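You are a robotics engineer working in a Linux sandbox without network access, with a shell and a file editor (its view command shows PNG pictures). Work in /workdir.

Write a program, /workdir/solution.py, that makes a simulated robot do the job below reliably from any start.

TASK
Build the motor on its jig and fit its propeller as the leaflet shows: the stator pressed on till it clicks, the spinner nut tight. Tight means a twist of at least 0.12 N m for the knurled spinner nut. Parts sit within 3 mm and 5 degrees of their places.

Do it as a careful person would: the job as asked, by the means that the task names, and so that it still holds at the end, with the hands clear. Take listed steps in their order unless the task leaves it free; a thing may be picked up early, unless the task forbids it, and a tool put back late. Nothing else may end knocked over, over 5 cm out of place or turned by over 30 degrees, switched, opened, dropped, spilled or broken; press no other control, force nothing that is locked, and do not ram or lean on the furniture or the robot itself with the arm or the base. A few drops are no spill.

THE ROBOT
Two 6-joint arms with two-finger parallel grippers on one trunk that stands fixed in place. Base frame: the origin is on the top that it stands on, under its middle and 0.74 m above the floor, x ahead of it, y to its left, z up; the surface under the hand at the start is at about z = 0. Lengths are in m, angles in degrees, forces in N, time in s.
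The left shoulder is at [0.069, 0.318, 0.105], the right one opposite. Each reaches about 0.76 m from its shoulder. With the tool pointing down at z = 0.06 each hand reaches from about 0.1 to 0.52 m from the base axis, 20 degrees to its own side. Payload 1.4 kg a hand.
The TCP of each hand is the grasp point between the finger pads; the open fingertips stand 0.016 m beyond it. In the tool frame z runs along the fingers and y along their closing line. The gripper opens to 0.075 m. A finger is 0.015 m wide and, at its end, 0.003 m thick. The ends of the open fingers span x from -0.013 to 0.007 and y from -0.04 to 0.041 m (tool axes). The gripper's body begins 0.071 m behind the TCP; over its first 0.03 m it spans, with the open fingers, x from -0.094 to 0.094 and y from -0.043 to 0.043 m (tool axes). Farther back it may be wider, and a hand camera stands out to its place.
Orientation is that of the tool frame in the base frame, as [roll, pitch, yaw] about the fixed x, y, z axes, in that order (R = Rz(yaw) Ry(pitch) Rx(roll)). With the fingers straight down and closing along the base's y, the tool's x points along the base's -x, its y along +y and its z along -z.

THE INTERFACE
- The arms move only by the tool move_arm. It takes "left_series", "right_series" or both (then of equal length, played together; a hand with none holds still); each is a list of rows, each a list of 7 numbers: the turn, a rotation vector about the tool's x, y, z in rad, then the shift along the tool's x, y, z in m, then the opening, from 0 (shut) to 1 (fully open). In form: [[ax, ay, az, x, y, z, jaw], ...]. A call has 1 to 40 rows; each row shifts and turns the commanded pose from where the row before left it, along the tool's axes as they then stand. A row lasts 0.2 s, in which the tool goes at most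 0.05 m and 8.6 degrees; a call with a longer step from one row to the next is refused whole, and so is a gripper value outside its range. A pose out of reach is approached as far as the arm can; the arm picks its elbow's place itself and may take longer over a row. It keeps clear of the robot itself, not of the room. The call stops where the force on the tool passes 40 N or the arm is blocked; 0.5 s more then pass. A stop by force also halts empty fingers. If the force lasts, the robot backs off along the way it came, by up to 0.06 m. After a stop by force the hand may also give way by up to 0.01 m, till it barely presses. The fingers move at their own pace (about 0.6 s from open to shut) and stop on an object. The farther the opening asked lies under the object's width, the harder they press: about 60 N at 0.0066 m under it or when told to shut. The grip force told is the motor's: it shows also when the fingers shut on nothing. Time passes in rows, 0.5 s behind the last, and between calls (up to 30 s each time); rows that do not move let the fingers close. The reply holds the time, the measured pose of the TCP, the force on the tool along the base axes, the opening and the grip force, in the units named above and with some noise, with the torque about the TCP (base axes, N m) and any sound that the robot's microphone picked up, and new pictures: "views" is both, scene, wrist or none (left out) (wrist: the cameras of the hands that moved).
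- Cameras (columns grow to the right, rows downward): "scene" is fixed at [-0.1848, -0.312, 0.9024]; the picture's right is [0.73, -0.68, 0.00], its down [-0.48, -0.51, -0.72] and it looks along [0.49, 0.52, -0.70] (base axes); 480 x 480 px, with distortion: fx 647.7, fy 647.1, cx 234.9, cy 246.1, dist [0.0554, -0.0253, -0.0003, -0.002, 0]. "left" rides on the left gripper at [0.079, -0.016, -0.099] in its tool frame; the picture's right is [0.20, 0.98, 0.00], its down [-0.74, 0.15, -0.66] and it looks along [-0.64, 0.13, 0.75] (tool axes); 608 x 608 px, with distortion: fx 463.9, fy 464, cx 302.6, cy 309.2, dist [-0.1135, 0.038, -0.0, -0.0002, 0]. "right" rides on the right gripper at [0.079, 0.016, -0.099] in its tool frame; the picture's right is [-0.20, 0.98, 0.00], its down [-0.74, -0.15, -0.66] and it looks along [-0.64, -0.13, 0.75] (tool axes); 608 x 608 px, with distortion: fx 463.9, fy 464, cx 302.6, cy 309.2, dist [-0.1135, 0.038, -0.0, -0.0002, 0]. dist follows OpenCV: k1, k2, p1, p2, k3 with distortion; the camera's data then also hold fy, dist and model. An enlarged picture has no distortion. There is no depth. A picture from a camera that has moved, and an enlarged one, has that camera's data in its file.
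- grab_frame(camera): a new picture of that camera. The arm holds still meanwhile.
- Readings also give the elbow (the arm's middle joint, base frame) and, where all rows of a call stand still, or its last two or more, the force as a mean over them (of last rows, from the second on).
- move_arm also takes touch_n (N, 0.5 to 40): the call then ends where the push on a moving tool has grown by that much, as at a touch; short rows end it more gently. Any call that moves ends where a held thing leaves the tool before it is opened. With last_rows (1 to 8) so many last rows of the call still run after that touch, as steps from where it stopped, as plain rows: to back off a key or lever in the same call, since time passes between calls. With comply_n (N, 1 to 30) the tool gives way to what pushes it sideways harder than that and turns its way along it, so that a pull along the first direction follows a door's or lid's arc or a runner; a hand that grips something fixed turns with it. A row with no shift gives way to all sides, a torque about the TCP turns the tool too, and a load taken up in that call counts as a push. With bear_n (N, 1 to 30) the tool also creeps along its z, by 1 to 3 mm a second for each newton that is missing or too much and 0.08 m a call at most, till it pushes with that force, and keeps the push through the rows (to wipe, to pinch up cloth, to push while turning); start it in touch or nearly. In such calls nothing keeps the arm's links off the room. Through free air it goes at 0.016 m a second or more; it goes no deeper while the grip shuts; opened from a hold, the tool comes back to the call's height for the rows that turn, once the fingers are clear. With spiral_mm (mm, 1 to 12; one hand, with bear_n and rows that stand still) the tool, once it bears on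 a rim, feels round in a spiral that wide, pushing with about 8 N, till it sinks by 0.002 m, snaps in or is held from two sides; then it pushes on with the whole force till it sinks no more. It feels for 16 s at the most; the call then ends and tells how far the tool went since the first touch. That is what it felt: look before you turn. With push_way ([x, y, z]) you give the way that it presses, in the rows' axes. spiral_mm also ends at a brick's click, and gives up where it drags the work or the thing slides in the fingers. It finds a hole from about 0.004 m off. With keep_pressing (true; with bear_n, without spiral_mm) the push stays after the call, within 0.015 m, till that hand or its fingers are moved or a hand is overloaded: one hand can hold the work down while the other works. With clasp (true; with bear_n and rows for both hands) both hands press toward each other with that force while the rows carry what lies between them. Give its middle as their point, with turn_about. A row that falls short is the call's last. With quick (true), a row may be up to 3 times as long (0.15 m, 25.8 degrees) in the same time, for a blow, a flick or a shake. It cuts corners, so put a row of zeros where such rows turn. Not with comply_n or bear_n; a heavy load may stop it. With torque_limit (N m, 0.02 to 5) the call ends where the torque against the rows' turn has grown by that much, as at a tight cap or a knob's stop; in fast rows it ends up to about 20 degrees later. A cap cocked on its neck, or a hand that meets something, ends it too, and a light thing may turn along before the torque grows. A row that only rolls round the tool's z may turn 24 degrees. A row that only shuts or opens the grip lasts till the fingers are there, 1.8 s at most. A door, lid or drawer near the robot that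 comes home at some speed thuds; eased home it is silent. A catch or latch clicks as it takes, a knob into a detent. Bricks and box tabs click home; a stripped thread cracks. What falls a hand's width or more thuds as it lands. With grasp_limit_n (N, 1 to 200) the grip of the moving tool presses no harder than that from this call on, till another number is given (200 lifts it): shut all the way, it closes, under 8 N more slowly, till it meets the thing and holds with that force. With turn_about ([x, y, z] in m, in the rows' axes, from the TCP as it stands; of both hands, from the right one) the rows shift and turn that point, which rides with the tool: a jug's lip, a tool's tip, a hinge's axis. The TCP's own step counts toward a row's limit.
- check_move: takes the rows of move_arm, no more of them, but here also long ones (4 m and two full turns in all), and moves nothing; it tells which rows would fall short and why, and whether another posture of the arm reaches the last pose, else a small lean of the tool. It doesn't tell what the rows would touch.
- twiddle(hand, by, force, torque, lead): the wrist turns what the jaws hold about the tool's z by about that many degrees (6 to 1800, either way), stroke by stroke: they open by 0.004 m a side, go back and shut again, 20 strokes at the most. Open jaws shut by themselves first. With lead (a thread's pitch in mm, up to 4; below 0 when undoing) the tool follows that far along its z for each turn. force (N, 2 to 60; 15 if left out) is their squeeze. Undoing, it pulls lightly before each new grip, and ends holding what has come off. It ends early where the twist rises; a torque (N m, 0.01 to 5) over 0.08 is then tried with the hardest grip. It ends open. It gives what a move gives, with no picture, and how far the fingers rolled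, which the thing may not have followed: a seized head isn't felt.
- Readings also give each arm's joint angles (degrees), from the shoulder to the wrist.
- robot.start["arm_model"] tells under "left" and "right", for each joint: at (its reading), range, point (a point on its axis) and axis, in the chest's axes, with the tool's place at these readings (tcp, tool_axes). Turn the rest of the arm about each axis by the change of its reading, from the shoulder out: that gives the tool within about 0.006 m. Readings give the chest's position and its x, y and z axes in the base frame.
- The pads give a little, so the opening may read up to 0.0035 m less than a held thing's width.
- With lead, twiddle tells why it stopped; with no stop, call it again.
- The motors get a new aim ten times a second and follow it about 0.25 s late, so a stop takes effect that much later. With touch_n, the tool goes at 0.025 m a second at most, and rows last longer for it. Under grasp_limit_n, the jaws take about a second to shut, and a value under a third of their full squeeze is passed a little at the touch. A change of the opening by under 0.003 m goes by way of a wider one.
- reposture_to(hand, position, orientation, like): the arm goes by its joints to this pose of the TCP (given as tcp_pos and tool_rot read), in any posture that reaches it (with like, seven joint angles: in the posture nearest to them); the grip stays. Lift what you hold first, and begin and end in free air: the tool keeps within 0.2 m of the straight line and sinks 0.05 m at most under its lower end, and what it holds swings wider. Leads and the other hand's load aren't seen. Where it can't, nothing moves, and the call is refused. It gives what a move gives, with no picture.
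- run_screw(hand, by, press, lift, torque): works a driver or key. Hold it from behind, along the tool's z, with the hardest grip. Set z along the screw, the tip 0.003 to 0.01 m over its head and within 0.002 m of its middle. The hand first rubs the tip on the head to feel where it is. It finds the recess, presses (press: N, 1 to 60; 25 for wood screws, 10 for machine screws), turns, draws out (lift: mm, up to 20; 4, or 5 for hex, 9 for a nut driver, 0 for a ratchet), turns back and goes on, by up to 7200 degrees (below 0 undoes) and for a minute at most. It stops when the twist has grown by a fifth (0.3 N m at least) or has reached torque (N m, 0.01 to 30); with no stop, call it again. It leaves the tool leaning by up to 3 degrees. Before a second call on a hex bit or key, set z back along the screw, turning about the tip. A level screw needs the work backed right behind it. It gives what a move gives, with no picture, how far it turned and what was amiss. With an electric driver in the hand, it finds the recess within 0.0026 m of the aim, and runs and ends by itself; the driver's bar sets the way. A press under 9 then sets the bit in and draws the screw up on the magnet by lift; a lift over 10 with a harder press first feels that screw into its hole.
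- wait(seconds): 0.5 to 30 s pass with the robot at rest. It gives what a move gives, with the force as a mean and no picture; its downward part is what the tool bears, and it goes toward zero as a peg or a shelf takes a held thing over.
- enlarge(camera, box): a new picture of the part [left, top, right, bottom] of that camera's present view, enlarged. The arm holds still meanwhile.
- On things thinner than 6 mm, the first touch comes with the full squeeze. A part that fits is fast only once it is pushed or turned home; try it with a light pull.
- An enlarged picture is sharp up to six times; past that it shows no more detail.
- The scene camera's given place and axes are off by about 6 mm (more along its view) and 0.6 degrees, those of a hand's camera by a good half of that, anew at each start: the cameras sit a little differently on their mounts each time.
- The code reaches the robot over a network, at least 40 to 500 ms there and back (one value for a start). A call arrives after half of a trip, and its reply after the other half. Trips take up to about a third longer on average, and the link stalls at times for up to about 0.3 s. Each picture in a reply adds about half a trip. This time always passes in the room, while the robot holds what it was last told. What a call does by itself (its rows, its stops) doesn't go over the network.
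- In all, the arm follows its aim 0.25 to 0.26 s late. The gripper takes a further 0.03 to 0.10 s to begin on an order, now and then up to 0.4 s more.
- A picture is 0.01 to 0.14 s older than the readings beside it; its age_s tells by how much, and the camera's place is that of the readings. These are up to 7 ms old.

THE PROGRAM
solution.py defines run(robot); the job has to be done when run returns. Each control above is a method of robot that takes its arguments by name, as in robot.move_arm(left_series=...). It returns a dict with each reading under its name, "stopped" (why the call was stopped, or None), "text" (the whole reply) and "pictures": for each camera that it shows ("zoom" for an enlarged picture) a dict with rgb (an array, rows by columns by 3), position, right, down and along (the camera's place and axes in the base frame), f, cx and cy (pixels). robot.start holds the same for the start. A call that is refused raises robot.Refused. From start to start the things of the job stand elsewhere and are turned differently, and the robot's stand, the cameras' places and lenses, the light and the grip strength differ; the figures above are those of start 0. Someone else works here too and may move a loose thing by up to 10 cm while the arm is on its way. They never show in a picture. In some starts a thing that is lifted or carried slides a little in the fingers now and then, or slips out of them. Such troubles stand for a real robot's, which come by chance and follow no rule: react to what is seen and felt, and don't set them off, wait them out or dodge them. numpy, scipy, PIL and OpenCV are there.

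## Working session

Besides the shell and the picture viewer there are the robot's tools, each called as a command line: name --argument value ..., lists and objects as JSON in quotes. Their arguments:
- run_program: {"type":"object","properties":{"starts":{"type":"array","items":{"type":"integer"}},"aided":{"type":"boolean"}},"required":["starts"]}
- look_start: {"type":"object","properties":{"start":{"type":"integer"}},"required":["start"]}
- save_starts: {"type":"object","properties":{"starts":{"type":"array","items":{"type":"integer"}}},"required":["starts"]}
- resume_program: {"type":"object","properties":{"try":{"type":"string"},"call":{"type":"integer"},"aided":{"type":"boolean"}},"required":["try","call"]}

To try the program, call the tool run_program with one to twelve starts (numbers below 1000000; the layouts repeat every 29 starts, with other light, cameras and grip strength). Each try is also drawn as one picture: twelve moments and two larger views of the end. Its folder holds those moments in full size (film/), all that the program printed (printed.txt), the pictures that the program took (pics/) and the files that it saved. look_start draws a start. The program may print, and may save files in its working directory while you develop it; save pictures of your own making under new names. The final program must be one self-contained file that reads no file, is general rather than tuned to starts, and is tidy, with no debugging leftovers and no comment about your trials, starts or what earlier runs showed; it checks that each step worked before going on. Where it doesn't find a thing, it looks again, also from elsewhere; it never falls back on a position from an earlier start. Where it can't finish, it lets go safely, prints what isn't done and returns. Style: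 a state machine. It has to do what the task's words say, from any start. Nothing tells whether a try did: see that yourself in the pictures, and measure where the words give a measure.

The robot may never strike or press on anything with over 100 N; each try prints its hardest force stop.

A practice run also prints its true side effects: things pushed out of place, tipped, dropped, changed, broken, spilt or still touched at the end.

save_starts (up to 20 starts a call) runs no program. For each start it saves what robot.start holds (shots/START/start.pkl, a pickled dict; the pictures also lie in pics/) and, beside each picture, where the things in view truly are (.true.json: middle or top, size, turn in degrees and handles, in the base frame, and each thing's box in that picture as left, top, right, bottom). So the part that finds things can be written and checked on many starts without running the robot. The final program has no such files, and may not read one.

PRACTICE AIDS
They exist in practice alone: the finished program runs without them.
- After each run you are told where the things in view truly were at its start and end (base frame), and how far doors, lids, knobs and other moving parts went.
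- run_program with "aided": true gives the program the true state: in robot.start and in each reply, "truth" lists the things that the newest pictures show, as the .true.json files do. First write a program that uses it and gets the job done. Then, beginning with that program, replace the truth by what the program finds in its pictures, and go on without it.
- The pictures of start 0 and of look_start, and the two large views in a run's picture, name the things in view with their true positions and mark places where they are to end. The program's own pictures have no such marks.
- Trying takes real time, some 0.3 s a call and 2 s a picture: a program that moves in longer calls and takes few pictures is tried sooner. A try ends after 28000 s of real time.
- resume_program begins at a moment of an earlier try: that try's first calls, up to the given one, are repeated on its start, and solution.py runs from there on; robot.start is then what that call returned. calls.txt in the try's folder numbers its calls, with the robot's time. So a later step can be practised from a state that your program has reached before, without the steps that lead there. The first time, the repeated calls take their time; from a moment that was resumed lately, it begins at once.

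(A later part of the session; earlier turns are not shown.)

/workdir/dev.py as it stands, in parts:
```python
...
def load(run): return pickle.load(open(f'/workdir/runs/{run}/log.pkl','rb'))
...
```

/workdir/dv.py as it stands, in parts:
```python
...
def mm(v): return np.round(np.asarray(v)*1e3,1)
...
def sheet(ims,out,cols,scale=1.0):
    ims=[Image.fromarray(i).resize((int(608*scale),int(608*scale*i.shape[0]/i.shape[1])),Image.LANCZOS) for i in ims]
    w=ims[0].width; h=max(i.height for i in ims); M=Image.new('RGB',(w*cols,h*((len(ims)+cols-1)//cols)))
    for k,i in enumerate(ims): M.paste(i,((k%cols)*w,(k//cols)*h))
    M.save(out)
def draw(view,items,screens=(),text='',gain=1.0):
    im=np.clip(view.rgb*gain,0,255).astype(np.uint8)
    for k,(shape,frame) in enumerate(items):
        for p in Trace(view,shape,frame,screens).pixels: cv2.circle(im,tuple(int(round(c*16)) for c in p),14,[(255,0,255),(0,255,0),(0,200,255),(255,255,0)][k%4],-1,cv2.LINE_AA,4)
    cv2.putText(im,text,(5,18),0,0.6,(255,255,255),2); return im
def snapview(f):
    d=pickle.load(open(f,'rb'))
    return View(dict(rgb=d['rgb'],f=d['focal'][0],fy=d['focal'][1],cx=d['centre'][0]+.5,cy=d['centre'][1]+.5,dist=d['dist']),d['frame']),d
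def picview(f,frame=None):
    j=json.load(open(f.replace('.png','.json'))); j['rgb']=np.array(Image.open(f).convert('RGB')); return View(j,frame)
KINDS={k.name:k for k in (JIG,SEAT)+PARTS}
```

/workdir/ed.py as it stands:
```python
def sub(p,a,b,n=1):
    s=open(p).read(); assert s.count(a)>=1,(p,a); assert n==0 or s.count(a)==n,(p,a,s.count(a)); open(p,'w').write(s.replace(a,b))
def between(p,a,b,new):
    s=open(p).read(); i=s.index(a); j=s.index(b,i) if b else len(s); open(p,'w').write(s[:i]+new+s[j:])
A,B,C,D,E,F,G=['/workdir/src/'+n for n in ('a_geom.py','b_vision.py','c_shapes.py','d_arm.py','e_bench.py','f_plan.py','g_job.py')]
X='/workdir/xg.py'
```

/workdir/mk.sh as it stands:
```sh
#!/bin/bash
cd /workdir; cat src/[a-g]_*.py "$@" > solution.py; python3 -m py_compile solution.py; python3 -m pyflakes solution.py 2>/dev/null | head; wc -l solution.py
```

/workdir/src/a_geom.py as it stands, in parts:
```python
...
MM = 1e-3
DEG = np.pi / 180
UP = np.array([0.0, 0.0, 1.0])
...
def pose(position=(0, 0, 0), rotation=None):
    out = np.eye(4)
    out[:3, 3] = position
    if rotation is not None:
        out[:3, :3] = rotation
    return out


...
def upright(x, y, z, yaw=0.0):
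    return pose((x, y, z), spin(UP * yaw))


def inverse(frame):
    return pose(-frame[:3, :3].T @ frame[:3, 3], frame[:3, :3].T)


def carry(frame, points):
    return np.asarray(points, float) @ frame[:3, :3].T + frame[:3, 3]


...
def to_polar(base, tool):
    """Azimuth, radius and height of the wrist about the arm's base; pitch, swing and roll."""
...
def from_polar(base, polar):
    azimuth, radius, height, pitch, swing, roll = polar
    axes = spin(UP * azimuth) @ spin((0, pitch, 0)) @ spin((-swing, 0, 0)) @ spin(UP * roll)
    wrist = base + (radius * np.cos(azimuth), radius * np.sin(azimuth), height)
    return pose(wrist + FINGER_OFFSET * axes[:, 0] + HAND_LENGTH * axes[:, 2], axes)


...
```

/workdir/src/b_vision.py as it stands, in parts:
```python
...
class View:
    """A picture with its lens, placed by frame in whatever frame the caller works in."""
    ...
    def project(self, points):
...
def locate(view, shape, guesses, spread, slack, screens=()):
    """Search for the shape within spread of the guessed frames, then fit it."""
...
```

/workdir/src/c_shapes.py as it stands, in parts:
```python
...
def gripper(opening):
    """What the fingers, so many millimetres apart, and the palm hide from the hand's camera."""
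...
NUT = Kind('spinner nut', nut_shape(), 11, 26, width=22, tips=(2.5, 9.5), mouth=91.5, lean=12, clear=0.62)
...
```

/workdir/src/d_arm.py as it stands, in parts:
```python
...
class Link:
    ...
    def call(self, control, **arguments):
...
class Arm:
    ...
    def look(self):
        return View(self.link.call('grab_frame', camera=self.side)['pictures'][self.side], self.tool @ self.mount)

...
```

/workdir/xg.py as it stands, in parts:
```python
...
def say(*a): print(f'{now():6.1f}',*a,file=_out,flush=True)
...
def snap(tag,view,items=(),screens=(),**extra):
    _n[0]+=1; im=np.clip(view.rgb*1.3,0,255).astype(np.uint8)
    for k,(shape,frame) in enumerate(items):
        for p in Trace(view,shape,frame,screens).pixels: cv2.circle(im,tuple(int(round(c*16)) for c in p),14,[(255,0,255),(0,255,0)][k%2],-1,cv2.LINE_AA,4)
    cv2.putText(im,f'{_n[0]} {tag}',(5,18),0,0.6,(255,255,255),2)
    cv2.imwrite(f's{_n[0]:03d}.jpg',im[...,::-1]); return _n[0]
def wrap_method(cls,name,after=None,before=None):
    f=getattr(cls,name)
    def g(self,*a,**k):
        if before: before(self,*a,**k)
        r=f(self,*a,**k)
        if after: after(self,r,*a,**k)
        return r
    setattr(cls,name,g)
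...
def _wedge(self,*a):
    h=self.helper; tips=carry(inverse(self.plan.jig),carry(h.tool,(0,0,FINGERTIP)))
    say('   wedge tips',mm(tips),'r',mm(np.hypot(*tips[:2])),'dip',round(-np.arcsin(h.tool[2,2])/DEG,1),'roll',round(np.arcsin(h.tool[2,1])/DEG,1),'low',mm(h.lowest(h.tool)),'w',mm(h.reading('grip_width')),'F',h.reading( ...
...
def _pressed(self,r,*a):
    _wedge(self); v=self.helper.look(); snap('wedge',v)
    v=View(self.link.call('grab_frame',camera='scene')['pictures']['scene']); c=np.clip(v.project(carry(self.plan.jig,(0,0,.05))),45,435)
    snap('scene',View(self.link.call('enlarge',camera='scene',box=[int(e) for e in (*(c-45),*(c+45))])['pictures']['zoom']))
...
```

```bash
cd /workdir && cat src/a_geom.py src/b_vision.py | head -600
```

```text
from enum import Enum, auto
from functools import cached_property, lru_cache, partial
from itertools import product

import cv2
import numpy as np
from scipy.optimize import least_squares
from scipy.spatial import ConvexHull
from scipy.spatial.transform import Rotation

MM = 1e-3
DEG = np.pi / 180
UP = np.array([0.0, 0.0, 1.0])


# ---------------------------------------------------------------- rigid poses

def pose(position=(0, 0, 0), rotation=None):
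    out = np.eye(4)
    out[:3, 3] = position
    if rotation is not None:
        out[:3, :3] = rotation
    return out


def spin(vector):
    return cv2.Rodrigues(np.asarray(vector, float))[0]


def spin_vector(rotation):
    return Rotation.from_matrix(rotation).as_rotvec()


def upright(x, y, z, yaw=0.0):
    return pose((x, y, z), spin(UP * yaw))


def inverse(frame):
    return pose(-frame[:3, :3].T @ frame[:3, 3], frame[:3, :3].T)


def carry(frame, points):
    return np.asarray(points, float) @ frame[:3, :3].T + frame[:3, 3]


def shifted(frame, offset):
    return pose(frame[:3, 3] + offset, frame[:3, :3])


def unit(vector):
    return vector / (np.linalg.norm(vector, axis=-1, keepdims=True) + 1e-12)


def turn_between(a, b):
    axis = np.cross(a, b)
    return spin(unit(axis) * np.arctan2(np.linalg.norm(axis), np.dot(a, b)))


def wrap(angle, period=2 * np.pi):
    return (angle + period / 2) % period - period / 2


def heading(frame):
    return np.arctan2(frame[1, 0], frame[0, 0])


def tilt_of(frame):
    return np.arccos(np.clip(frame[2, 2], -1, 1))


def apart(a, b):
    """The distance between points as seen from above."""
    return np.linalg.norm(a[..., :2] - b[..., :2], axis=-1)


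def level_way(angle):
    return np.array([np.cos(angle), np.sin(angle), 0.0])


def swung(frame, centre, turn):
    """The frame, turned about a point by a rotation vector."""
    return pose(centre, spin(turn)) @ shifted(frame, -centre)


def distance_to_line(points, start, end):
    along = np.clip((points - start) @ (end - start) / ((end - start) @ (end - start)), 0, 1)
    return np.linalg.norm(points - start - along[:, None] * (end - start), axis=1)


def fingers_down(yaw, lean=0.0):
    """Tool axes with the camera facing along yaw and the fingers leaning that way."""
    return spin(UP * yaw) @ spin((0, -lean, 0)) @ np.diag([-1.0, 1.0, -1.0])


# ---------------------------------------------------------------- kinematics

UPPER_ARM, FOREARM, FOREARM_BEND = 0.264, 0.25224, 13.76 * DEG
SHOULDER_OUT, WRIST_LINK, HAND_LENGTH, FINGER_OFFSET = 0.02, 0.074, 0.1663, 0.044
JOINT_LOW = np.array([-148, -88, 2, -88, -88, -118]) * DEG
JOINT_HIGH = np.array([148, 118, 150, 88, 88, 118]) * DEG


def to_polar(base, tool):
    """Azimuth, radius and height of the wrist about the arm's base; pitch, swing and roll."""
    x, z = tool[:3, 0], tool[:3, 2]
    wrist = tool[:3, 3] - FINGER_OFFSET * x - HAND_LENGTH * z - base
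    azimuth = np.arctan2(wrist[1], wrist[0])
    out = np.array([np.cos(azimuth), np.sin(azimuth), 0.0])
    swing = np.arcsin(np.clip(z[1] * out[0] - z[0] * out[1], -1, 1))
    pitch = np.arctan2(z @ out, z[2]) % (2 * np.pi)
    rest = np.cos(pitch) * out - np.sin(pitch) * UP
    roll = np.arctan2(np.linalg.det([z, rest, x]), x @ rest)
    return np.array([azimuth, np.hypot(wrist[0], wrist[1]), wrist[2], pitch, swing, roll])


def from_polar(base, polar):
    azimuth, radius, height, pitch, swing, roll = polar
    axes = spin(UP * azimuth) @ spin((0, pitch, 0)) @ spin((-swing, 0, 0)) @ spin(UP * roll)
    wrist = base + (radius * np.cos(azimuth), radius * np.sin(azimuth), height)
    return pose(wrist + FINGER_OFFSET * axes[:, 0] + HAND_LENGTH * axes[:, 2], axes)


def polar_joints(polar):
    """Joint angles of a polar pose, and how much farther the arm could stretch."""
    azimuth, radius, height, pitch, swing, roll = polar
    out = radius - SHOULDER_OUT - WRIST_LINK * np.sin(pitch)
    up = height - WRIST_LINK * np.cos(pitch)
    span = np.hypot(out, up)
    bend = np.arccos(np.clip((span ** 2 - UPPER_ARM ** 2 - FOREARM ** 2) / (2 * UPPER_ARM * FOREARM), -1, 1))
    shoulder = np.arctan2(out, up) - np.arctan2(FOREARM * np.sin(bend), UPPER_ARM + FOREARM * np.cos(bend))
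    elbow = bend + FOREARM_BEND
    return np.array([azimuth, shoulder, elbow, pitch - shoulder - elbow, swing, roll]), UPPER_ARM + FOREARM - span


def joints_polar(joints):
    azimuth, shoulder, elbow, wrist, swing, roll = joints
    forearm, pitch = shoulder + elbow - FOREARM_BEND, shoulder + elbow + wrist
    radius = SHOULDER_OUT + UPPER_ARM * np.sin(shoulder) + FOREARM * np.sin(forearm) + WRIST_LINK * np.sin(pitch)
    height = UPPER_ARM * np.cos(shoulder) + FOREARM * np.cos(forearm) + WRIST_LINK * np.cos(pitch)
    return np.array([azimuth, radius, height, pitch, swing, roll])


def polar_slack(polar):
    """Room to the nearest limit, counted in degrees or in millimetres of stretch."""
    joints, stretch = polar_joints(polar + (0, 0, 0.012, 0, 0, 0))
    return min(np.min(joints - JOINT_LOW) / DEG, np.min(JOINT_HIGH - joints) / DEG, stretch / MM)


# ---------------------------------------------------------------- pictures

CHANNELS = np.float32([[0.0, 0.0, 0.0], [1 / 3, 1 / 3, 1 / 3], [1.0, -1.0, 0.0], [0.5, 0.5, -1.0]])
ANY, LIGHT, WARM, YELLOW = 0, 1, 2, 3
BOTH, NEAR, FAR = 0, 1, -1
BINS = 16

# Ranges of redness, blueness and brightness, as logarithms and compared with the bench's mat.
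PAINTS = dict(
    mat=((-0.09, 0.09), (-0.05, 0.05), (-0.8, 0.55)),
    cream=((0.17, 0.42), (-0.16, 0.0), (-0.45, 0.9)),
    backdrop=((-0.09, 0.42), (-0.16, 0.05), (-0.6, 0.9)),
    steel=((0.11, 0.34), (-0.01, 0.12), (-1.0, 0.7)),
    black=((0.11, 0.38), (-0.04, 0.13), (-2.2, -0.4)),
    teal=((-1.2, -0.14), (-0.06, 0.14), (-1.6, 0.1)),
    seal=((0.38, 1.2), (-0.1, 0.08), (-1.3, 0.2)),
    red=((0.9, 2.6), (-0.3, 0.12), (-1.7, 0.1)),
    brass=((0.15, 0.58), (-1.2, -0.16), (-1.2, 0.4)),
    copper=((0.45, 1.3), (-0.9, -0.12), (-1.4, 0.2)))


class View:
    """A picture with its lens, placed by frame in whatever frame the caller works in."""

    def __init__(self, picture, frame=None):
        self.rgb = np.asarray(picture['rgb'])
        self.size = self.rgb.shape[0]
        self.focal = np.array([picture['f'], picture.get('fy', picture['f'])], float)
        self.centre = np.array([picture['cx'], picture['cy']], float) - 0.5
        self.dist = np.asarray(picture.get('dist', np.zeros(5)), float)
        if frame is None:
            axes = np.stack([picture['right'], picture['down'], picture['along']], axis=1)
            frame = pose(picture['position'], Rotation.from_matrix(axes).as_matrix())
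        self.frame = frame
        self.smooth = cv2.GaussianBlur(self.rgb.astype(np.float32), (0, 0), 0.9)
        self.maps, self.paints = {}, {}

    @property
    def eye(self):
        return self.frame[:3, 3]

    def project(self, points):
        local = (points - self.eye) @ self.frame[:3, :3]
        flat = np.clip(local[..., :2] / np.maximum(local[..., 2:], 1e-3), -3, 3)
        if self.dist.any():
            k1, k2, p1, p2 = self.dist[:4]
            x, y = flat[..., :1], flat[..., 1:]
            r2 = np.minimum(x * x + y * y, 1.2)
            flat = flat * (1 + r2 * (k1 + k2 * r2) + 2 * p1 * y + 2 * p2 * x) + r2 * np.array([p2, p1])
        return flat * self.focal + self.centre

    def rays(self, pixels):
        flat = (np.asarray(pixels, float) - self.centre) / self.focal
        flat = cv2.undistortPoints(flat.reshape(-1, 1, 2), np.eye(3), self.dist).reshape(flat.shape)
        return np.concatenate([flat, np.ones(flat.shape[:-1] + (1,))], -1) @ self.frame[:3, :3].T

    def on_plane(self, pixels, height):
        rays = self.rays(pixels)
        return self.eye + rays * ((height - self.eye[2]) / np.minimum(rays[..., 2:], -1e-3))

    def scale(self, point):
        """Pixels per metre at that point."""
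        return self.focal[0] / max((point - self.eye) @ self.frame[:3, 2], 0.02)

    def shows(self, pixels, margin=2):
        return np.all((pixels >= margin) & (pixels <= self.size - 1 - margin), axis=-1)

    def colours(self, pixels):
        grid = np.float32(pixels).reshape(-1, pixels.shape[-2], 2)
        out = cv2.remap(self.smooth, grid, None, cv2.INTER_LINEAR, borderMode=cv2.BORDER_REPLICATE)
        return out.reshape(pixels.shape[:-1] + (3,))

    def paint(self, name):
        """Which pixels have that paint."""
        if not self.paints:
            level = np.log(self.smooth + 8)
            tones = np.dstack([level[..., 0] - level[..., 1], level[..., 2] - level[..., 1], level.mean(2)])
            sample = tones[::4, ::4].reshape(-1, 3)
            sample = sample[(sample[:, 0] < -0.13) & (sample[:, 2] > 3.8)]
            mat = np.median(sample, axis=0) if len(sample) > 500 else np.full(3, 9.0)
            for paint, ranges in PAINTS.items():
                self.paints[paint] = cv2.inRange(tones, *(mat + np.transpose(ranges))) > 0
        return self.paints[name]

    def in_plain_sight(self, screens, border=8):
        """Which pixels look past the screens, with a border of so many pixels."""
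        ticks = np.arange(self.size // 4) * 4 + 1.5
        far = self.eye + self.rays(np.dstack(np.meshgrid(ticks, ticks)).reshape(-1, 2))
        hidden = np.uint8(hidden_by(screens, far, self.eye)).reshape(len(ticks), -1)
        hidden = cv2.dilate(hidden, np.ones((2 * (border // 4) + 1,) * 2, np.uint8))
        return cv2.resize(hidden, (self.size, self.size), interpolation=cv2.INTER_NEAREST) == 0

    def sample(self, mask, pixels):
        cells = np.clip(np.rint(pixels).astype(int), 0, self.size - 1)
        return mask[cells[..., 1], cells[..., 0]] & self.shows(pixels)

    def edge_maps(self, shrink):
        """For each channel and direction, how clearly an edge runs through each pixel."""
        if shrink not in self.maps:
            size = self.size // shrink
            small = cv2.resize(self.smooth[:size * shrink, :size * shrink], (size, size), interpolation=cv2.INTER_AREA)
            level = cv2.blur(small.mean(2), (5, 5)) + 25
            gx, gy = (cv2.Sobel(small, cv2.CV_32F, *way, scale=0.25) / level[..., None] for way in ((1, 0), (0, 1)))
            maps = np.zeros((len(CHANNELS), BINS, size, size), np.uint8)
            for k in range(BINS // 2):
                c, s = np.cos(2 * np.pi * k / BINS), np.sin(2 * np.pi * k / BINS)
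                across, along = np.float32(c) * gx + np.float32(s) * gy, np.float32(c) * gy - np.float32(s) * gx
                for channel in range(len(CHANNELS)):
                    step, slant = response(across, channel), np.abs(response(along, channel))
                    for index, signed in ((k, step), (k + BINS // 2, step if channel == ANY else -step)):
                        clear = np.maximum(signed - 1.5 * slant, 0)
                        maps[channel, index] = 255 * clear / (clear + 0.05)
            self.maps[shrink] = maps
        return self.maps[shrink]


def response(change, channel):
    if channel == ANY:
        return np.sqrt(np.einsum('...i,...i->...', change, change) / 2)
    return change @ CHANNELS[channel]


# ---------------------------------------------------------------- shapes

class Barrel:
    """An upright solid or hollow cylinder that hides what lies behind it."""

    def __init__(self, outer, bottom, top, inner=0.0, at=(0.0, 0.0)):
        self.outer, self.bottom, self.top, self.inner = outer * MM, bottom * MM, top * MM, inner * MM
        self.at = np.array([*at, 0.0]) * MM

    def hides(self, points, eye):
        start, way = points - self.at, eye - points
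        rise = np.where(np.abs(way[:, 2]) < 1e-9, 1e-9, way[:, 2])
        cuts = np.sort([(self.bottom - start[:, 2]) / rise, (self.top - start[:, 2]) / rise], axis=0)
        first, last = np.maximum(cuts[0], 0), np.minimum(cuts[1], 1)
        start, way = start[:, :2], way[:, :2]
        nearest = np.clip(-(start * way).sum(1) / ((way * way).sum(1) + 1e-12), first, last)
        radii = [np.linalg.norm(start + way * t[:, None], axis=1) for t in (nearest, first, last)]
        return (last > first) & (radii[0] < self.outer) & (np.maximum(radii[1], radii[2]) > self.inner)

    def gap(self, points):
        """About how far each point is from it; below zero inside."""
        aside = np.hypot(points[..., 0] - self.at[0], points[..., 1] - self.at[1]) - self.outer
        return np.maximum(aside, points[..., 2] - self.top)


class Hull:
    """A convex solid that hides what lies behind it."""

    def __init__(self, corners):
        self.planes = np.unique(np.round(ConvexHull(np.asarray(corners, float) * MM).equations, 7), axis=0)

    def hides(self, points, eye):
        height = points @ self.planes[:, :3].T + self.planes[:, 3]
        rate = (eye - points) @ self.planes[:, :3].T
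        cut = -height / np.where(np.abs(rate) < 1e-12, 1e-12, rate)
        return np.where(rate < 0, cut, 0).max(1).clip(0) < np.where(rate >= 0, cut, 1).min(1).clip(None, 1)

    def gap(self, points):
        return (points @ self.planes[:, :3].T + self.planes[:, 3]).max(-1)


class Raised:
    """The solids of a shape, raised by some millimetres."""

    def __init__(self, shape, lift):
        self.shape, self.lift = shape, UP * lift * MM

    def hides(self, points, eye):
        return self.shape.hides(points - self.lift, eye - self.lift)


def block(xs, ys, zs):
    return Hull([(x, y, z) for x in xs for y in ys for z in zs])


def ring(radius, height, count, phase=0):
    angle = phase * DEG + np.arange(count) * 2 * np.pi / count
    return np.stack([radius * np.cos(angle), radius * np.sin(angle), height + 0 * angle], axis=1)


class Shape:
    """The edges, solids and coloured faces of a thing. It is built in millimetres.

    An edge's channel names what is stronger on its inner side; below zero, on its outer side.
    An edge marked NEAR or FAR counts only where its outer side faces toward or away from the eye.
    """

    def __init__(self, pitch, symmetry=0.0):
        self.pitch, self.symmetry = pitch, symmetry
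        self.edges, self.flanks, self.solids, self.faces = [], [], [], []

    def edge(self, points, tangents, outward, channel, weight, side=BOTH):
        rows = np.broadcast_arrays(points * MM, tangents, outward, np.array([[channel, weight, side]]))
        self.edges.append(np.concatenate(rows, axis=1))
        return self

    def circle(self, radius, height, channel=ANY, at=(0.0, 0.0), arc=(0, 360), weight=1.0, side=BOTH):
        span = (arc[1] - arc[0]) * DEG
        count = int(max(radius * span / self.pitch, 2 * span))
        angle = arc[0] * DEG + span * (np.arange(count) + 0.5) / count
        outward = np.stack([np.cos(angle), np.sin(angle), 0 * angle], axis=1)
        return self.edge(outward * radius + (*at, height), np.cross(UP, outward), outward, channel, weight, side)

    def line(self, start, end, channel=ANY, outward=None, weight=1.0, side=BOTH):
        start, end = np.array(start, float), np.array(end, float)
        count = int(max(np.linalg.norm(end - start) / self.pitch, 2))
        points = start + (end - start) * ((np.arange(count) + 0.5) / count)[:, None]
        tangent = unit(end - start)
        outward = np.cross(tangent, UP) if outward is None else outward
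        return self.edge(points, tangent, outward, channel, weight, side)

    def outline(self, corners, height, channel=ANY, weight=1.0, side=BOTH):
        for start, end in zip(corners, [*corners[1:], corners[0]]):
            self.line((*start, height), (*end, height), channel, weight=weight, side=side)
        return self

    def flank(self, low, high, channel=ANY, at=(0.0, 0.0), weight=1.0):
        """The two sides of a cone or cylinder between two (radius, height) pairs."""
        self.flanks.append((np.array([low, high]) * MM, np.array([*at, 0.0]) * MM, channel, weight))
        return self

    def solid(self, *solids):
        self.solids += solids
        return self

    def band(self, paint, share, radius, height):
        """At least that share of a circle about its axis has the paint."""
        self.faces.append((paint, share, ring(radius, height, 10) * MM, False))
        return self

    def patches(self, paint, share, points):
        """At least that share of the points, which turn with the thing, have the paint."""
        self.faces.append((paint, share, np.array(points) * MM, True))
        return self

    def include(self, other, lift):
        """Take over the edges and solids of another shape, raised by lift."""
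        self.edges += [rows + np.eye(12)[2] * lift * MM for rows in other.edges]
        self.flanks += [(ends + (0, lift * MM), *rest) for ends, *rest in other.flanks]
        return self.solid(Raised(other, lift))

    @cached_property
    def radius(self):
        return max(np.hypot(rows[:, 0], rows[:, 1]).max() for rows in self.edges)

    @cached_property
    def turns(self):
        """Turns about its axis that make it look different."""
        step = min(4 * MM / self.radius, 6 * DEG)
        return np.linspace(0, self.symmetry * DEG, max(int(self.symmetry * DEG / step), 1), endpoint=False)

    def hides(self, points, eye):
        hidden = np.zeros(len(points), bool)
        for solid in self.solids:
            hidden |= solid.hides(points, eye)
        return hidden

    def edges_from(self, eye):
        """Rows of point, tangent, outward way, channel and weight, with the flanks as seen from eye."""
        rows = list(self.edges)
        for ((r0, z0), (r1, z1)), at, channel, weight in self.flanks:
            offset = eye - at
            apart = (r0 + (r1 - r0) * (offset[2] - z0) / (z1 - z0)) / max(np.hypot(offset[0], offset[1]), 1e-6)
            if abs(apart) < 0.95:
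                count = int(max((z1 - z0) / MM / self.pitch, 2))
                along = ((np.arange(count) + 0.5) / count)[:, None]
                for angle in np.arctan2(offset[1], offset[0]) + np.arccos(apart) * np.array([-1, 1]):
                    outward = np.array([np.cos(angle), np.sin(angle), 0.0])
                    start, end = at + outward * r0 + UP * z0, at + outward * r1 + UP * z1
                    parts = start + (end - start) * along, unit(end - start), outward, np.array([channel, weight, BOTH])
                    rows.append(np.concatenate(np.broadcast_arrays(*parts), axis=1))
        rows = np.concatenate(rows)
        return rows[rows[:, 11] * (unit(eye - rows[:, :3]) * rows[:, 6:9]).sum(1) >= 0]


def hidden_by(screens, points, eye):
    """Which points are out of sight behind the (shape, frame) pairs."""
    hidden = np.zeros(len(points), bool)
    for shape, frame in screens:
        back = inverse(frame)
        hidden |= shape.hides(carry(back, points), carry(back, eye))
    return hidden


class Trace:
    """The edge points of a shape that a view should show, and how they lie in the picture."""

    def __init__(self, view, shape, frame, screens=(), margin=3):
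        rows = shape.edges_from(carry(inverse(frame), view.eye))
        points = carry(frame, rows[:, :3])
        pixels = view.project(points)
        lifted = points + 0.4 * MM * unit(view.eye - points)
        facing = ~hidden_by([(shape, frame)], lifted, view.eye)
        keep = facing & view.shows(pixels, margin) & ~hidden_by(screens, lifted, view.eye)
        self.share = rows[keep, 10].sum() / max(rows[facing, 10].sum(), 1e-6)
        rows, self.points, self.pixels = rows[keep], points[keep], pixels[keep]
        self.local, self.channel, self.weight = rows[:, :3], rows[:, 9].astype(int), rows[:, 10]
        self.along = unit(view.project(self.points + 1e-5 * rows[:, 3:6] @ frame[:3, :3].T) - self.pixels)
        outward = view.project(self.points + 1e-5 * rows[:, 6:9] @ frame[:3, :3].T) - self.pixels
        normal = self.along[:, ::-1] * (1, -1)
        flip = ((normal * outward).sum(1) > 0) == (self.channel >= 0)
        self.normal = np.where(flip[:, None], -normal, normal)
        self.channel = np.abs(self.channel)

    def search(self, view, reach):
        """Offset in pixels along each normal to the likeliest edge within reach, and its clearness."""
        stride = max(1.0, reach / 10)
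        steps = np.arange(-np.ceil(reach / stride) - 2, np.ceil(reach / stride) + 3) * stride
        line = self.pixels[:, None] + self.normal[:, None] * steps[None, :, None]
        profile = sum(view.colours(line + side * self.along[:, None]) for side in (-1.5, 0, 1.5)) / 3
        change = (profile[:, 2:] - profile[:, :-2]) / (profile.mean((1, 2)) + 25)[:, None, None]
        strength = np.zeros(change.shape[:2])
        for channel in np.unique(self.channel):
            strength[self.channel == channel] = response(change[self.channel == channel], channel)
        before, middle, after = strength[:, :-2], strength[:, 1:-1], strength[:, 2:]
        peak = (middle >= before) & (middle > after) & (middle > 0.012)
        offsets = steps[2:-2] + stride * 0.5 * (after - before) / np.maximum(2 * middle - before - after, 1e-6)
        clear = np.where(peak, middle / (np.abs(middle) + 0.05), 0)
        best = (clear * np.exp(-0.5 * (np.clip(offsets / reach, -9, 9) / 0.7) ** 2)).argmax(1)
        rows = np.arange(len(best))
        return np.where(peak[rows, best], offsets[rows, best], 0), clear[rows, best]


def scan(view, shape, frames, offsets, screens=(), grain=1.0 * MM, count=1):
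    """Try each frame at each offset against the picture's edges; gives the best few that lie apart."""
    shrink = int(np.clip(round(grain * view.scale(frames[0][:3, 3])), 1, 16))
    maps, table = view.edge_maps(shrink), np.zeros((len(frames), len(offsets)))
    for row, frame in zip(table, frames):
        trace = Trace(view, shape, frame, screens, margin=-20)
        if len(trace.points) < 12:
            continue
        pick = np.unique(np.linspace(0, len(trace.points) - 1, 140).astype(int))
        way = np.round(np.arctan2(trace.normal[pick, 1], trace.normal[pick, 0]) * BINS / (2 * np.pi)).astype(int) % BINS
        pixels = view.project(np.float32(trace.points[pick][None] + offsets[:, None]))
        cells = np.clip(((pixels + 0.5) / shrink).astype(int), 0, maps.shape[-1] - 1)
        found = maps[trace.channel[pick], way, cells[..., 1], cells[..., 0]] * view.shows(pixels)
        row[:] = found @ trace.weight[pick] / (255 * trace.weight[pick].sum())
    best, spots = [], view.project(frames[0][:3, 3] + offsets)
    for _ in range(count):
        row, column = np.unravel_index(table.argmax(), table.shape)
        best.append(shifted(frames[row], offsets[column]))
        table[row, np.linalg.norm(spots - spots[column], axis=1) < 1.6 * shrink] = 0
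    return best


def lattice(reach, step, heights=(0.0,)):
    ticks = np.arange(-np.ceil(reach / step), np.ceil(reach / step) + 1) * step
    return np.array([(x, y, z) for x in ticks for y in ticks for z in heights if np.hypot(x, y) <= reach + step])


def nudged(frame, step):
    return pose(frame[:3, 3] + step[:3], spin(step[3:]) @ frame[:3, :3])


def fit(views, shape, frame, slack, screens=(), reach=1.5 * MM, prior=None):
    """Move frame till the shape's edges lie on the pictures' edges.

    slack is how far it is expected to differ from prior: three shifts and three turns.
    Gives the frame, how well its visible edges were found (0 to 1), and the share that is visible.
    """
    prior = frame if prior is None else prior
    stiffness = 1 / np.asarray(slack, float) ** 2
    support = share = 0.0
    for shrink in (1.0, 1.0, 0.7, 0.5, 0.35, 0.25, 0.2):
        rows = []
        for view in views:
            trace = Trace(view, shape, frame, screens)
            if len(trace.points) >= 8:
                span = max(reach * shrink * view.scale(frame[:3, 3]), 2.5)
                offsets, clear = trace.search(view, span)
                rows.append((view, trace, trace.pixels + trace.normal * offsets[:, None], clear, span))
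        if not rows:
            return frame, 0.0, 0.0
        for _ in range(3):
            drift = np.concatenate([frame[:3, 3] - prior[:3, 3], spin_vector(frame[:3, :3] @ prior[:3, :3].T)])
            normal, pull, found = np.diag(stiffness), -stiffness * drift, []
            for view, trace, targets, clear, span in rows:
                points = carry(frame, trace.local)
                pixels = view.project(points)
                miss = ((targets - pixels) * trace.normal).sum(1)
                slope = ((view.project(points + 1e-5 * np.eye(3)[:, None]) - pixels) * trace.normal).sum(2).T / 1e-5
                slope = np.concatenate([slope, np.cross(points - frame[:3, 3], slope)], axis=1)
                weight = trace.weight * clear / (1 + (miss / (0.3 * span)) ** 2) ** 2
                weight = weight * min(1.0, 60 / len(miss)) / (0.25 * span) ** 2
                normal, pull = normal + (slope.T * weight) @ slope, pull + (slope.T * weight) @ miss
                close = np.exp(-0.5 * (miss / max(0.15 * MM * view.scale(frame[:3, 3]), 0.8)) ** 2)
                found.append(np.average(close * np.minimum(2 * clear, 1), weights=trace.weight))
            frame = nudged(frame, np.linalg.solve(normal, pull))
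        support, share = float(np.mean(found)), max(row[1].share for row in rows)
    return frame, support, share


def locate(view, shape, guesses, spread, slack, screens=()):
    """Search for the shape within spread of the guessed frames, then fit it."""
    origin = guesses[0][:3, 3]
    grain = float(np.clip(shape.radius / 25, spread / 16, max(spread / 16, 1.5 * MM)))
    rung = grain * np.linalg.norm(view.eye - origin) / shape.radius
    line, offsets = unit(view.eye - origin), lattice(spread, grain)
    if line[2] < 0.45:
        offsets = offsets @ turn_between(UP, line).T
    depths = np.outer(np.arange(-round(slack[2] / rung), round(slack[2] / rung) + 1) * rung, line)
    count = 3 if len(depths) == 1 else 2 if len(depths) == 3 else 1
    starts = [start for depth in depths for start in scan(view, shape, guesses, offsets + depth, screens, grain, count)]
    return max((fit([view], shape, start, slack, screens, 1.5 * grain) for start in starts), key=lambda found: found[1])


def spot(view, shape, level, plain, farthest, count=3):
    """Frames on that level where the plain part of the picture has the shape's paints, the likeliest first."""
    paint, _, points, _ = shape.faces[0]
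    stride, top = 2 if shape.radius < 0.03 else 3, UP * points[0, 2]
    busy = cv2.blur(np.float32(view.paint(paint) & plain), (31, 31)) > 0.015
    if not busy[::stride, ::stride].any():
        return []
    origins = view.on_plane(np.argwhere(busy[::stride, ::stride])[:, ::-1] * stride, level + top[2]) - top
    origins = origins[np.linalg.norm(origins - view.eye, axis=1) < farthest]
    yaws, scores, turned_yet = np.zeros(len(origins)), np.zeros(len(origins)), False
    for paint, least, points, turning in shape.faces:
        if turning and not turned_yet:
            yaws, turned_yet = np.tile(shape.turns, len(origins)), True
            origins, scores = np.repeat(origins, len(shape.turns), axis=0), np.repeat(scores, len(shape.turns))
        flat = np.exp(1j * yaws)[:, None] * (points[:, 0] + 1j * points[:, 1])
        pixels = view.project(origins[:, None] + np.dstack([flat.real, flat.imag, 0 * flat.real + points[:, 2]]))
        share = view.sample(view.paint(paint) & plain, pixels).sum(1) / np.maximum(view.sample(plain, pixels).sum(1), 0.7 * len(points))
        origins, yaws, scores = (values[share >= least] for values in (origins, yaws, scores + share))
    found = []
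    while len(origins) and len(found) < count:
        apart = np.linalg.norm(origins - origins[scores.argmax()], axis=1)
        best = (apart < 0.004) & (scores > scores.max() - 0.05)
        found.append(upright(*origins[best].mean(0), yaws[scores.argmax()]))
        origins, yaws, scores = (values[apart > min(shape.radius, 0.03) + 0.005] for values in (origins, yaws, scores))
    return found
```

```bash
cd /workdir && python3 - <<'EOF'
exec(open('ed.py').read())
between(X,"def _pressed(","wrap_method(Job,'gauge'","""def _pressed(self,r,*a):
    _wedge(self); v=self.helper.look(); snap('wedge',v)
    v=View(self.link.call('grab_frame',camera='scene')['pictures']['scene']); c=np.clip(v.project(carry(self.plan.jig,(0,0,.05))),45,435)
    snap('scene',View(self.link.call('enlarge',camera='scene',box=[int(e) for e in (*(c-45),*(c+45))])['pictures']['zoom']))
wrap_method(Job,'brace',_pressed)
wrap_method(Arm,'follow',lambda self,r,*a,**k:J[0].way_out is not None and self is J[0].helper and _wedge(J[0]))
wrap_method(Job,'comes_off',lambda self,r:say('   comes off',r))
""")
EOF
cat > t47.py <<'EOF'
exec(open('dv.py').read())
ims=[]
fs=[f for f in sorted(glob.glob('runs/03[2]_*/s*.pkl')) if pickle.load(open(f,'rb'))['kind']=='spinner nut']
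print(len(fs))
for f in fs[::max(1,len(fs)//24)][:24]:
    v,d=snapview(f)
    scr=[(gripper(round(w/MM)),t) for t,w in d['tools'] if np.linalg.norm(t[:3,3]-v.eye)<.16]
    scr+=[(KINDS[k].cover,d['jig']@fr) for k,fr in d['motor'] if k!='spinner nut']
    fr,sup,sh=locate(v,NUT.shape,[d['guess']],0.003,(0.006,0.006,0.003,.03,.03,.001),scr)
    print(f,mm(fr[:3,3]),mm(d['found'][:3,3]),round(sup,2),round(sh,2))
    ims.append(draw(v,[(NUT.shape,fr)],scr,f'{f[14:21]} {sup:.2f}',1.3))
sheet(ims,'v/m.png',6,.5)
EOF
python3 t47.py
```

```text
83
runs/032_start43/s244.pkl [341.5 -39.3 106.3] [341.5 -39.3 106.2] 0.63 0.67
runs/032_start43/s287.pkl [  83.2 -210.     0.1] [  82.5 -219.1  -13. ] 0.1 1.0
runs/032_start43/s294.pkl [ 389.5 -208.1   -1.1] [ 399.7 -230.1   -2.9] 0.0 1.0
runs/032_start43/s303.pkl [325.6 -51.4  86.4] [330.4 -51.2  86.8] 0.26 1.0
runs/032_start43/s308.pkl [325.7 -51.1  93.2] [325.7 -51.1  93.2] 0.25 1.0
runs/032_start43/s314.pkl [ 383.7 -469.    -9.5] [ 377.8 -459.7    5.2] 0.04 1.0
runs/032_start43/s319.pkl [ 445.3 -618.7    3.7] [ 434.4 -605.3    1.8] 0.0 1.0
runs/032_start43/s328.pkl [326.1 -49.6  87.5] [326.9 -49.6  87.7] 0.28 1.0
runs/032_start43/s333.pkl [330.9 -48.9  93.6] [328.6 -50.4  92.8] 0.2 1.0
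runs/032_start43/s340.pkl [ 293.7 -377.6  -19.6] [ 303.  -379.7  -34. ] 0.21 1.0
runs/032_start43/s345.pkl [ 381.2 -502.7    5.8] [ 359.7 -488.9    9.5] 0.11 1.0
runs/032_start43/s351.pkl [ 437.9 -609.4   10.5] [ 437.8 -608.6   10.7] 0.04 1.0
runs/032_start43/s356.pkl [326.  -54.2  92.8] [328.7 -55.2  91.6] 0.35 1.0
runs/032_start45/s213.pkl [ 228.9 -151.9    0.6] [ 231.7 -150.2    7.9] 0.0 1.0
runs/032_start45/s217.pkl [ 230.9 -148.6    0.7] [ 251.2 -141.8    3.1] 0.01 1.0
runs/032_start45/s279.pkl [338.3 -69.7  80.4] [338.  -69.6  78. ] 0.57 0.93
runs/032_start45/s286.pkl [331.4 -54.9  78.4] [331.1 -54.9  78.6] 0.21 0.74
runs/032_start45/s291.pkl [328.4 -49.5  76.9] [319.8 -65.4  88. ] 0.19 0.8
runs/032_start45/s298.pkl [332.3 -54.8  76.4] [329.4 -56.7  74.9] 0.24 0.73
runs/032_start45/s303.pkl [329.8 -48.2  76.5] [330.3 -50.3  86.6] 0.22 0.73
runs/032_start45/s310.pkl [331.  -55.1  79.3] [331.7 -54.9  77.8] 0.24 0.76
runs/032_start45/s315.pkl [329.6 -48.7  77.2] [340.  -45.7  76. ] 0.23 0.76
runs/032_start46/s207.pkl [ 229.8 -295.1   -0.4] [ 229.8 -295.    -0.1] 0.75 1.0
runs/032_start46/s293.pkl [328.2  51.1  72.3] [328.1  50.9  74.3] 0.59 0.56
```

```bash
cd /workdir && cat > t48.py <<'EOF'
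exec(open('dv.py').read())
import re,os
def sights(d,name,step=1):
    t=open(d+'/out.txt').read()
    m=re.findall(r'offsets (\[.*?\]) (\[.*?\]) (\[.*?\])',t)[-1]; L,R,J=[np.array(x.strip('[]').split(),float) for x in m]
    sc=np.array([DEG,MM,MM,DEG,DEG,DEG]); off=dict(left=L*sc,right=R*sc)
    zs=sorted(glob.glob(d+'/pics/*_zoom.png'),key=lambda f:int(os.path.basename(f).split('_')[0]))
    small=np.array([np.clip(cv2.resize(cv2.imread(z),(24,24),interpolation=cv2.INTER_AREA)*1.3,0,255) for z in zs])
    for n,p,sup in re.findall(r'#(\d+) '+name+r' (\[.*?\]) tilt .*? sup ([\d.]+)',t)[::step]:
        s=cv2.resize(cv2.imread(d+f'/s{int(n):03d}.jpg'),(24,24),interpolation=cv2.INTER_AREA)
        z=zs[np.abs(small-s).mean((1,2,3)).argmin()]
        v=picview(z); p=np.array(p.strip('[]').split(),float)*MM
        best=None
        for sd,o in (('left',1),('right',-1)):
            base=np.array([.06,.3*o,.105])
            mount=pose((0.079,-0.016*o,-0.099),Rotation.from_matrix(np.array([[0.2*o,0.98,0],[-0.74,0.15*o,-0.66],[-0.64,0.13*o,0.75]]).T).as_matrix())
            tool=from_polar(base,to_polar(base,v.frame@inverse(mount))+off[sd]); fr=tool@mount
            w=picview(z,fr); e=np.linalg.norm(w.project(p+UP*.012)-304)
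            if best is None or e<best[0]: best=(e,w,tool)
        yield int(n),best[1],best[2],p,float(sup)
if __name__=='__main__':
  ims=[]
  for d in ('runs/032_start58','runs/032_start42','runs/032_start46'):
    for n,v,tool,p,old in list(sights(d,'spinner nut',5))[:12]:
        scr=[(gripper(36),tool)]
        fr,sup,sh=locate(v,NUT.shape,[upright(*p)],0.008,(0.006,0.006,0.006,.03,.03,.001),scr)
        print(d[-2:],n,mm(p),mm(fr[:3,3]-p),old,round(sup,2),round(sh,2))
        ims.append(draw(v,[(NUT.shape,fr)],scr,f'{d[-2:]} {n} {old} {sup:.2f}',1.3))
  sheet(ims[:35],'v/m.png',7,.45)
EOF
python3 t48.py
```

```text
58 191 [471.   95.1   2. ] [ 9.8  0.3 -6. ] 0.81 0.82 1.0
58 196 [334.2 293.7 105.7] [ 3.3  7.8 -8. ] 0.91 0.82 1.0
58 213 [333.9 295.2  91.5] [ 7.9  3.4 -7. ] 0.84 0.85 1.0
58 218 [332.7 295.   91.2] [-4.  10.  -9.2] 0.88 0.88 1.0
58 223 [332.2 295.1  88.4] [-1.  10.3 -9.2] 0.85 0.85 1.0
58 234 [335.1 296.9  90. ] [-2.3  3.6 -6.7] 0.93 0.82 1.0
58 241 [334.6 294.4  88.8] [ 4.   5.8 -3.3] 0.85 0.84 1.0
58 252 [340.5 290.8  83.3] [-1.6  4.  -9.7] 0.58 0.43 1.0
58 259 [333.5 294.5  88.1] [ 6.3  4.4 -7.9] 0.86 0.79 1.0
58 270 [333.4 297.5  90. ] [-1.4  4.9 -6.4] 0.9 0.8 1.0
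58 275 [332.5 294.3  88.4] [-1.7  4.5 -7.1] 0.91 0.92 1.0
58 284 [335.8 295.2  88.4] [ 8.   4.1 -6.6] 0.84 0.83 1.0
42 239 [94.4 62.9  2.5] [-1.7 -5.7 -4.5] 0.8 0.81 1.0
42 244 [336.1  84.  106.8] [ 5.9 -0.6 -5.8] 0.93 0.85 1.0
42 261 [338.4  84.9  90.3] [ 3.1 -4.7 -2.2] 0.74 0.85 1.0
42 266 [335.5  85.6  90.8] [ 3.5 -1.6  0. ] 0.9 0.84 1.0
42 271 [335.3  85.2  88.6] [ 5.4  3.  -6. ] 0.89 0.89 1.0
42 280 [337.1  85.6  89.9] [ 4.8 -5.5 -5.6] 0.9 0.87 1.0
42 291 [337.7  87.   86.3] [ 2.4  2.1 -7. ] 0.81 0.91 1.0
42 296 [338.1  87.8  86.3] [ 3.4 -0.3 -0.3] 0.84 0.95 1.0
42 307 [337.7  90.9  84.8] [1.6 1.  1.3] 0.89 0.83 1.0
42 314 [336.1  87.4  87.4] [ 5.9  1.3 -5.6] 0.89 0.9 1.0
42 325 [337.3  89.6  88.7] [1.1 2.7 0.6] 0.87 0.85 1.0
42 330 [336.2  86.5  88.5] [0.7 2.6 1.1] 0.96 0.84 1.0
46 207 [ 229.8 -295.    -0.1] [ 1.2 -2.5  2.4] 0.7 0.75 1.0
46 212 [120.5  18.9  73.6] [ 3.2 -1.   3.1] 0.82 0.75 1.0
46 218 [118.5  12.6  12.9] [-0.9 -2.2 -7.9] 0.91 0.86 1.0
46 231 [328.7  51.   95.4] [ 0.8 -0.8 -7.1] 0.9 0.76 1.0
46 240 [328.4  50.   90.9] [ 0.2  0.6 -7. ] 0.89 0.75 1.0
46 245 [326.9  48.8  90.4] [ 0.   0.9 -8.2] 0.88 0.76 1.0
46 252 [328.6  50.8  88.3] [ 1.9 -1.8 -7. ] 0.9 0.87 1.0
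46 263 [328.   53.7  86.9] [-0.5 -1.9 -7.2] 0.92 0.92 1.0
46 268 [326.4  51.6  87.8] [-0.6 -1.1 -7.8] 0.78 0.94 1.0
46 275 [327.5  51.3  87.8] [ 0.7  0.3 -6.9] 0.86 0.86 1.0
46 286 [329.4  54.6  83.3] [ 0.1 -1.2 -3.1] 0.81 0.76 1.0
46 291 [328.2  50.5  74.7] [-1.  -0.9  5.2] 0.67 0.92 1.0
```

View /workdir/v/m.png

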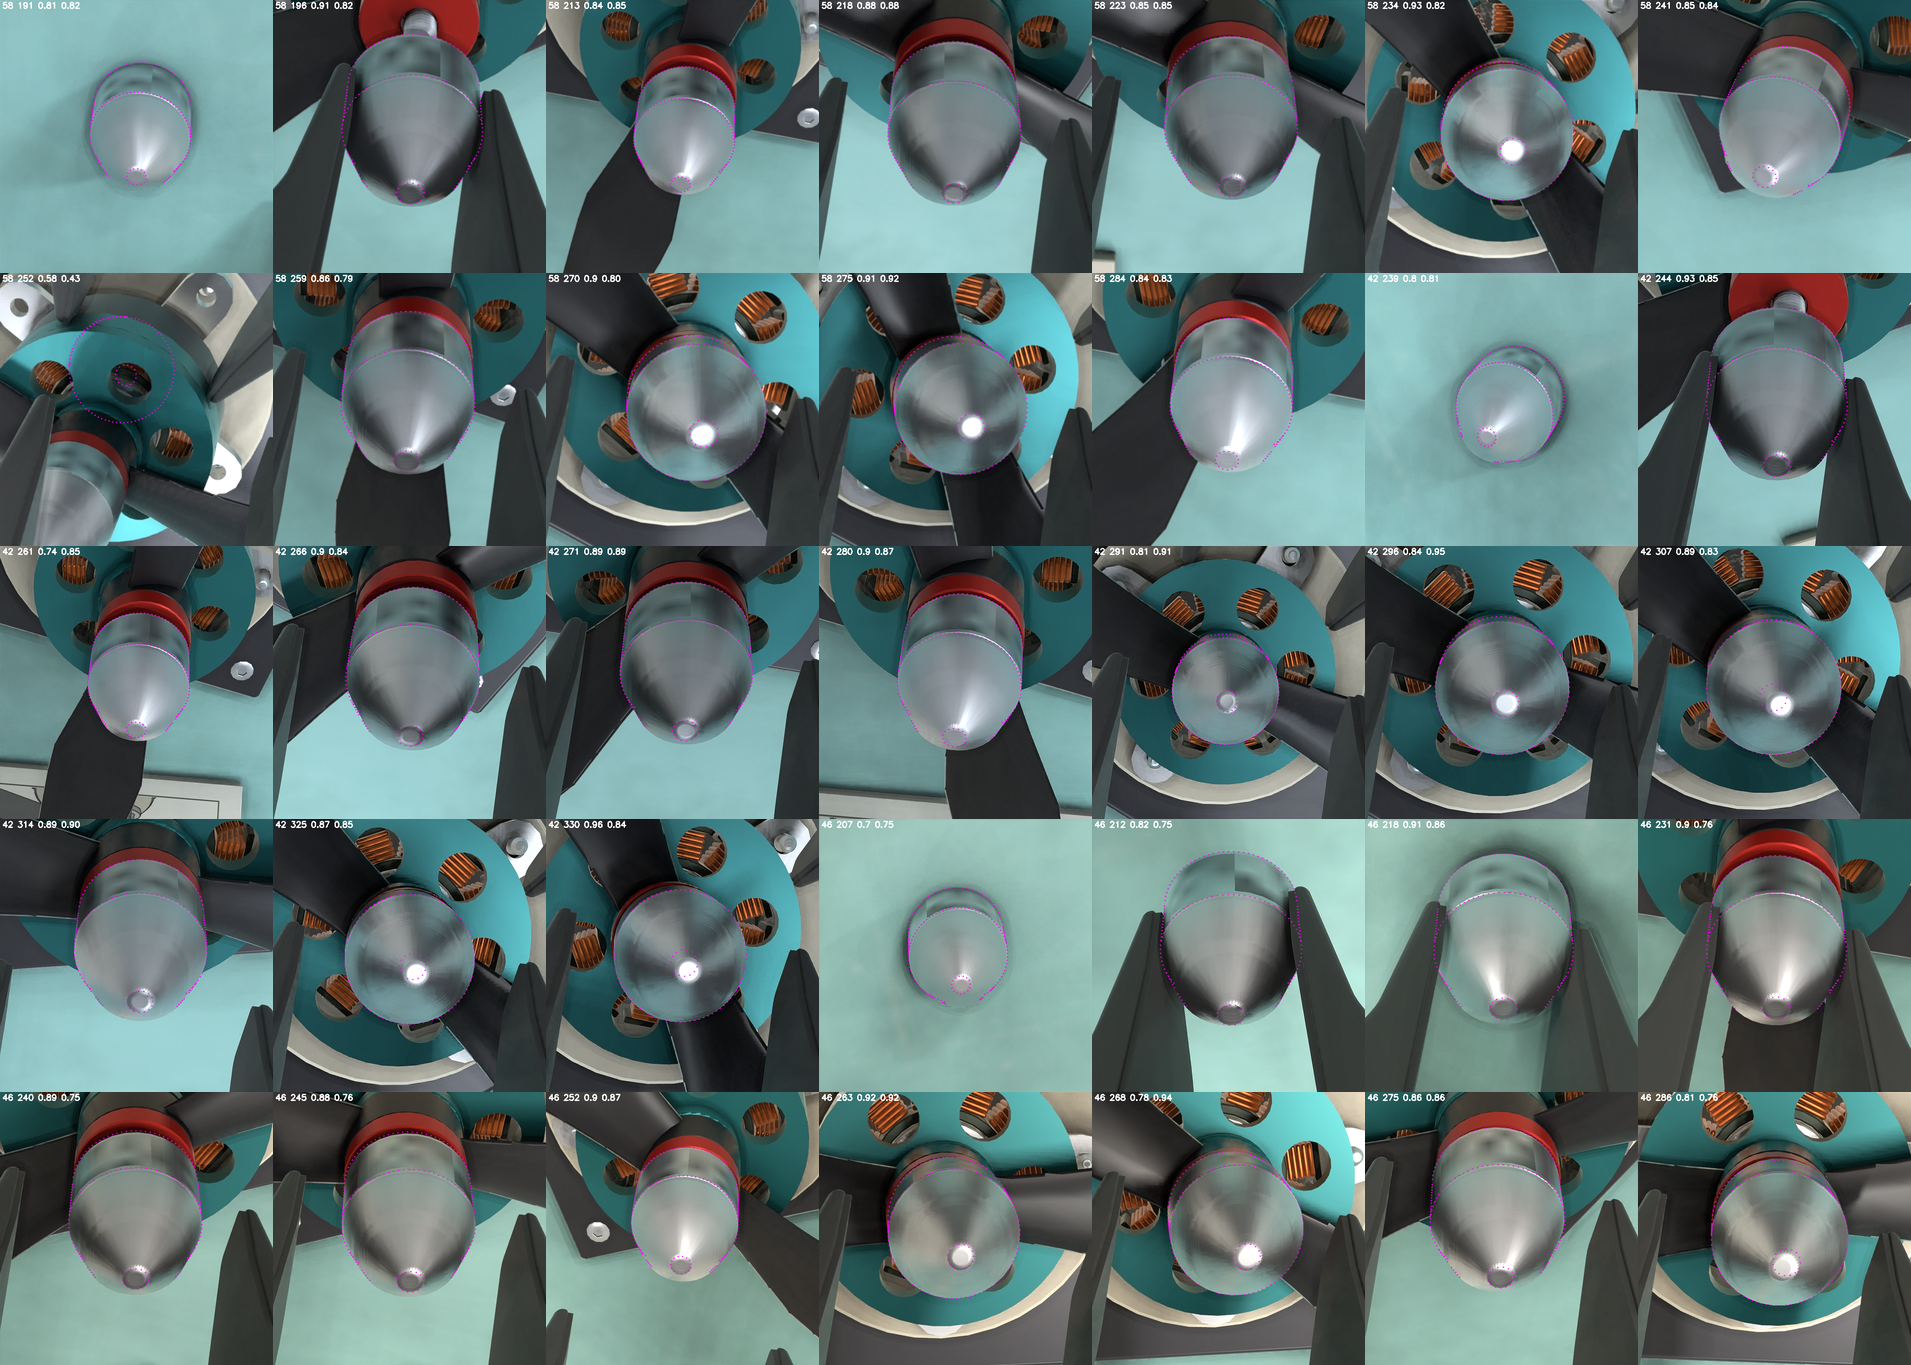

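```bash
cd /workdir && grep -h "END cpu" runs/029_*/out.txt runs/032_*/out.txt; cat >> xg.py <<'EOF'
MOST_SETBACKS=4
EOF
./mk.sh xg.py; free -m; df -h /workdir | tail -1
```

```text
1249.0 END cpu 138
1245.2 END cpu 127
1419.4 END cpu 130
1389.7 END cpu 152
 969.6 END cpu 115
 796.8 END cpu 94
2514.1 END cpu 187
1399.7 END cpu 170
1135.4 END cpu 130
2839.5 END cpu 191
1643.0 END cpu 134
2461.5 END cpu 174
2468 solution.py
               total        used        free      shared  buff/cache   available
Mem:            3984         404        2762          13        1078        3579
Swap:              0           0           0
/dev/vda        252G  8.9G   73G  11% /
```

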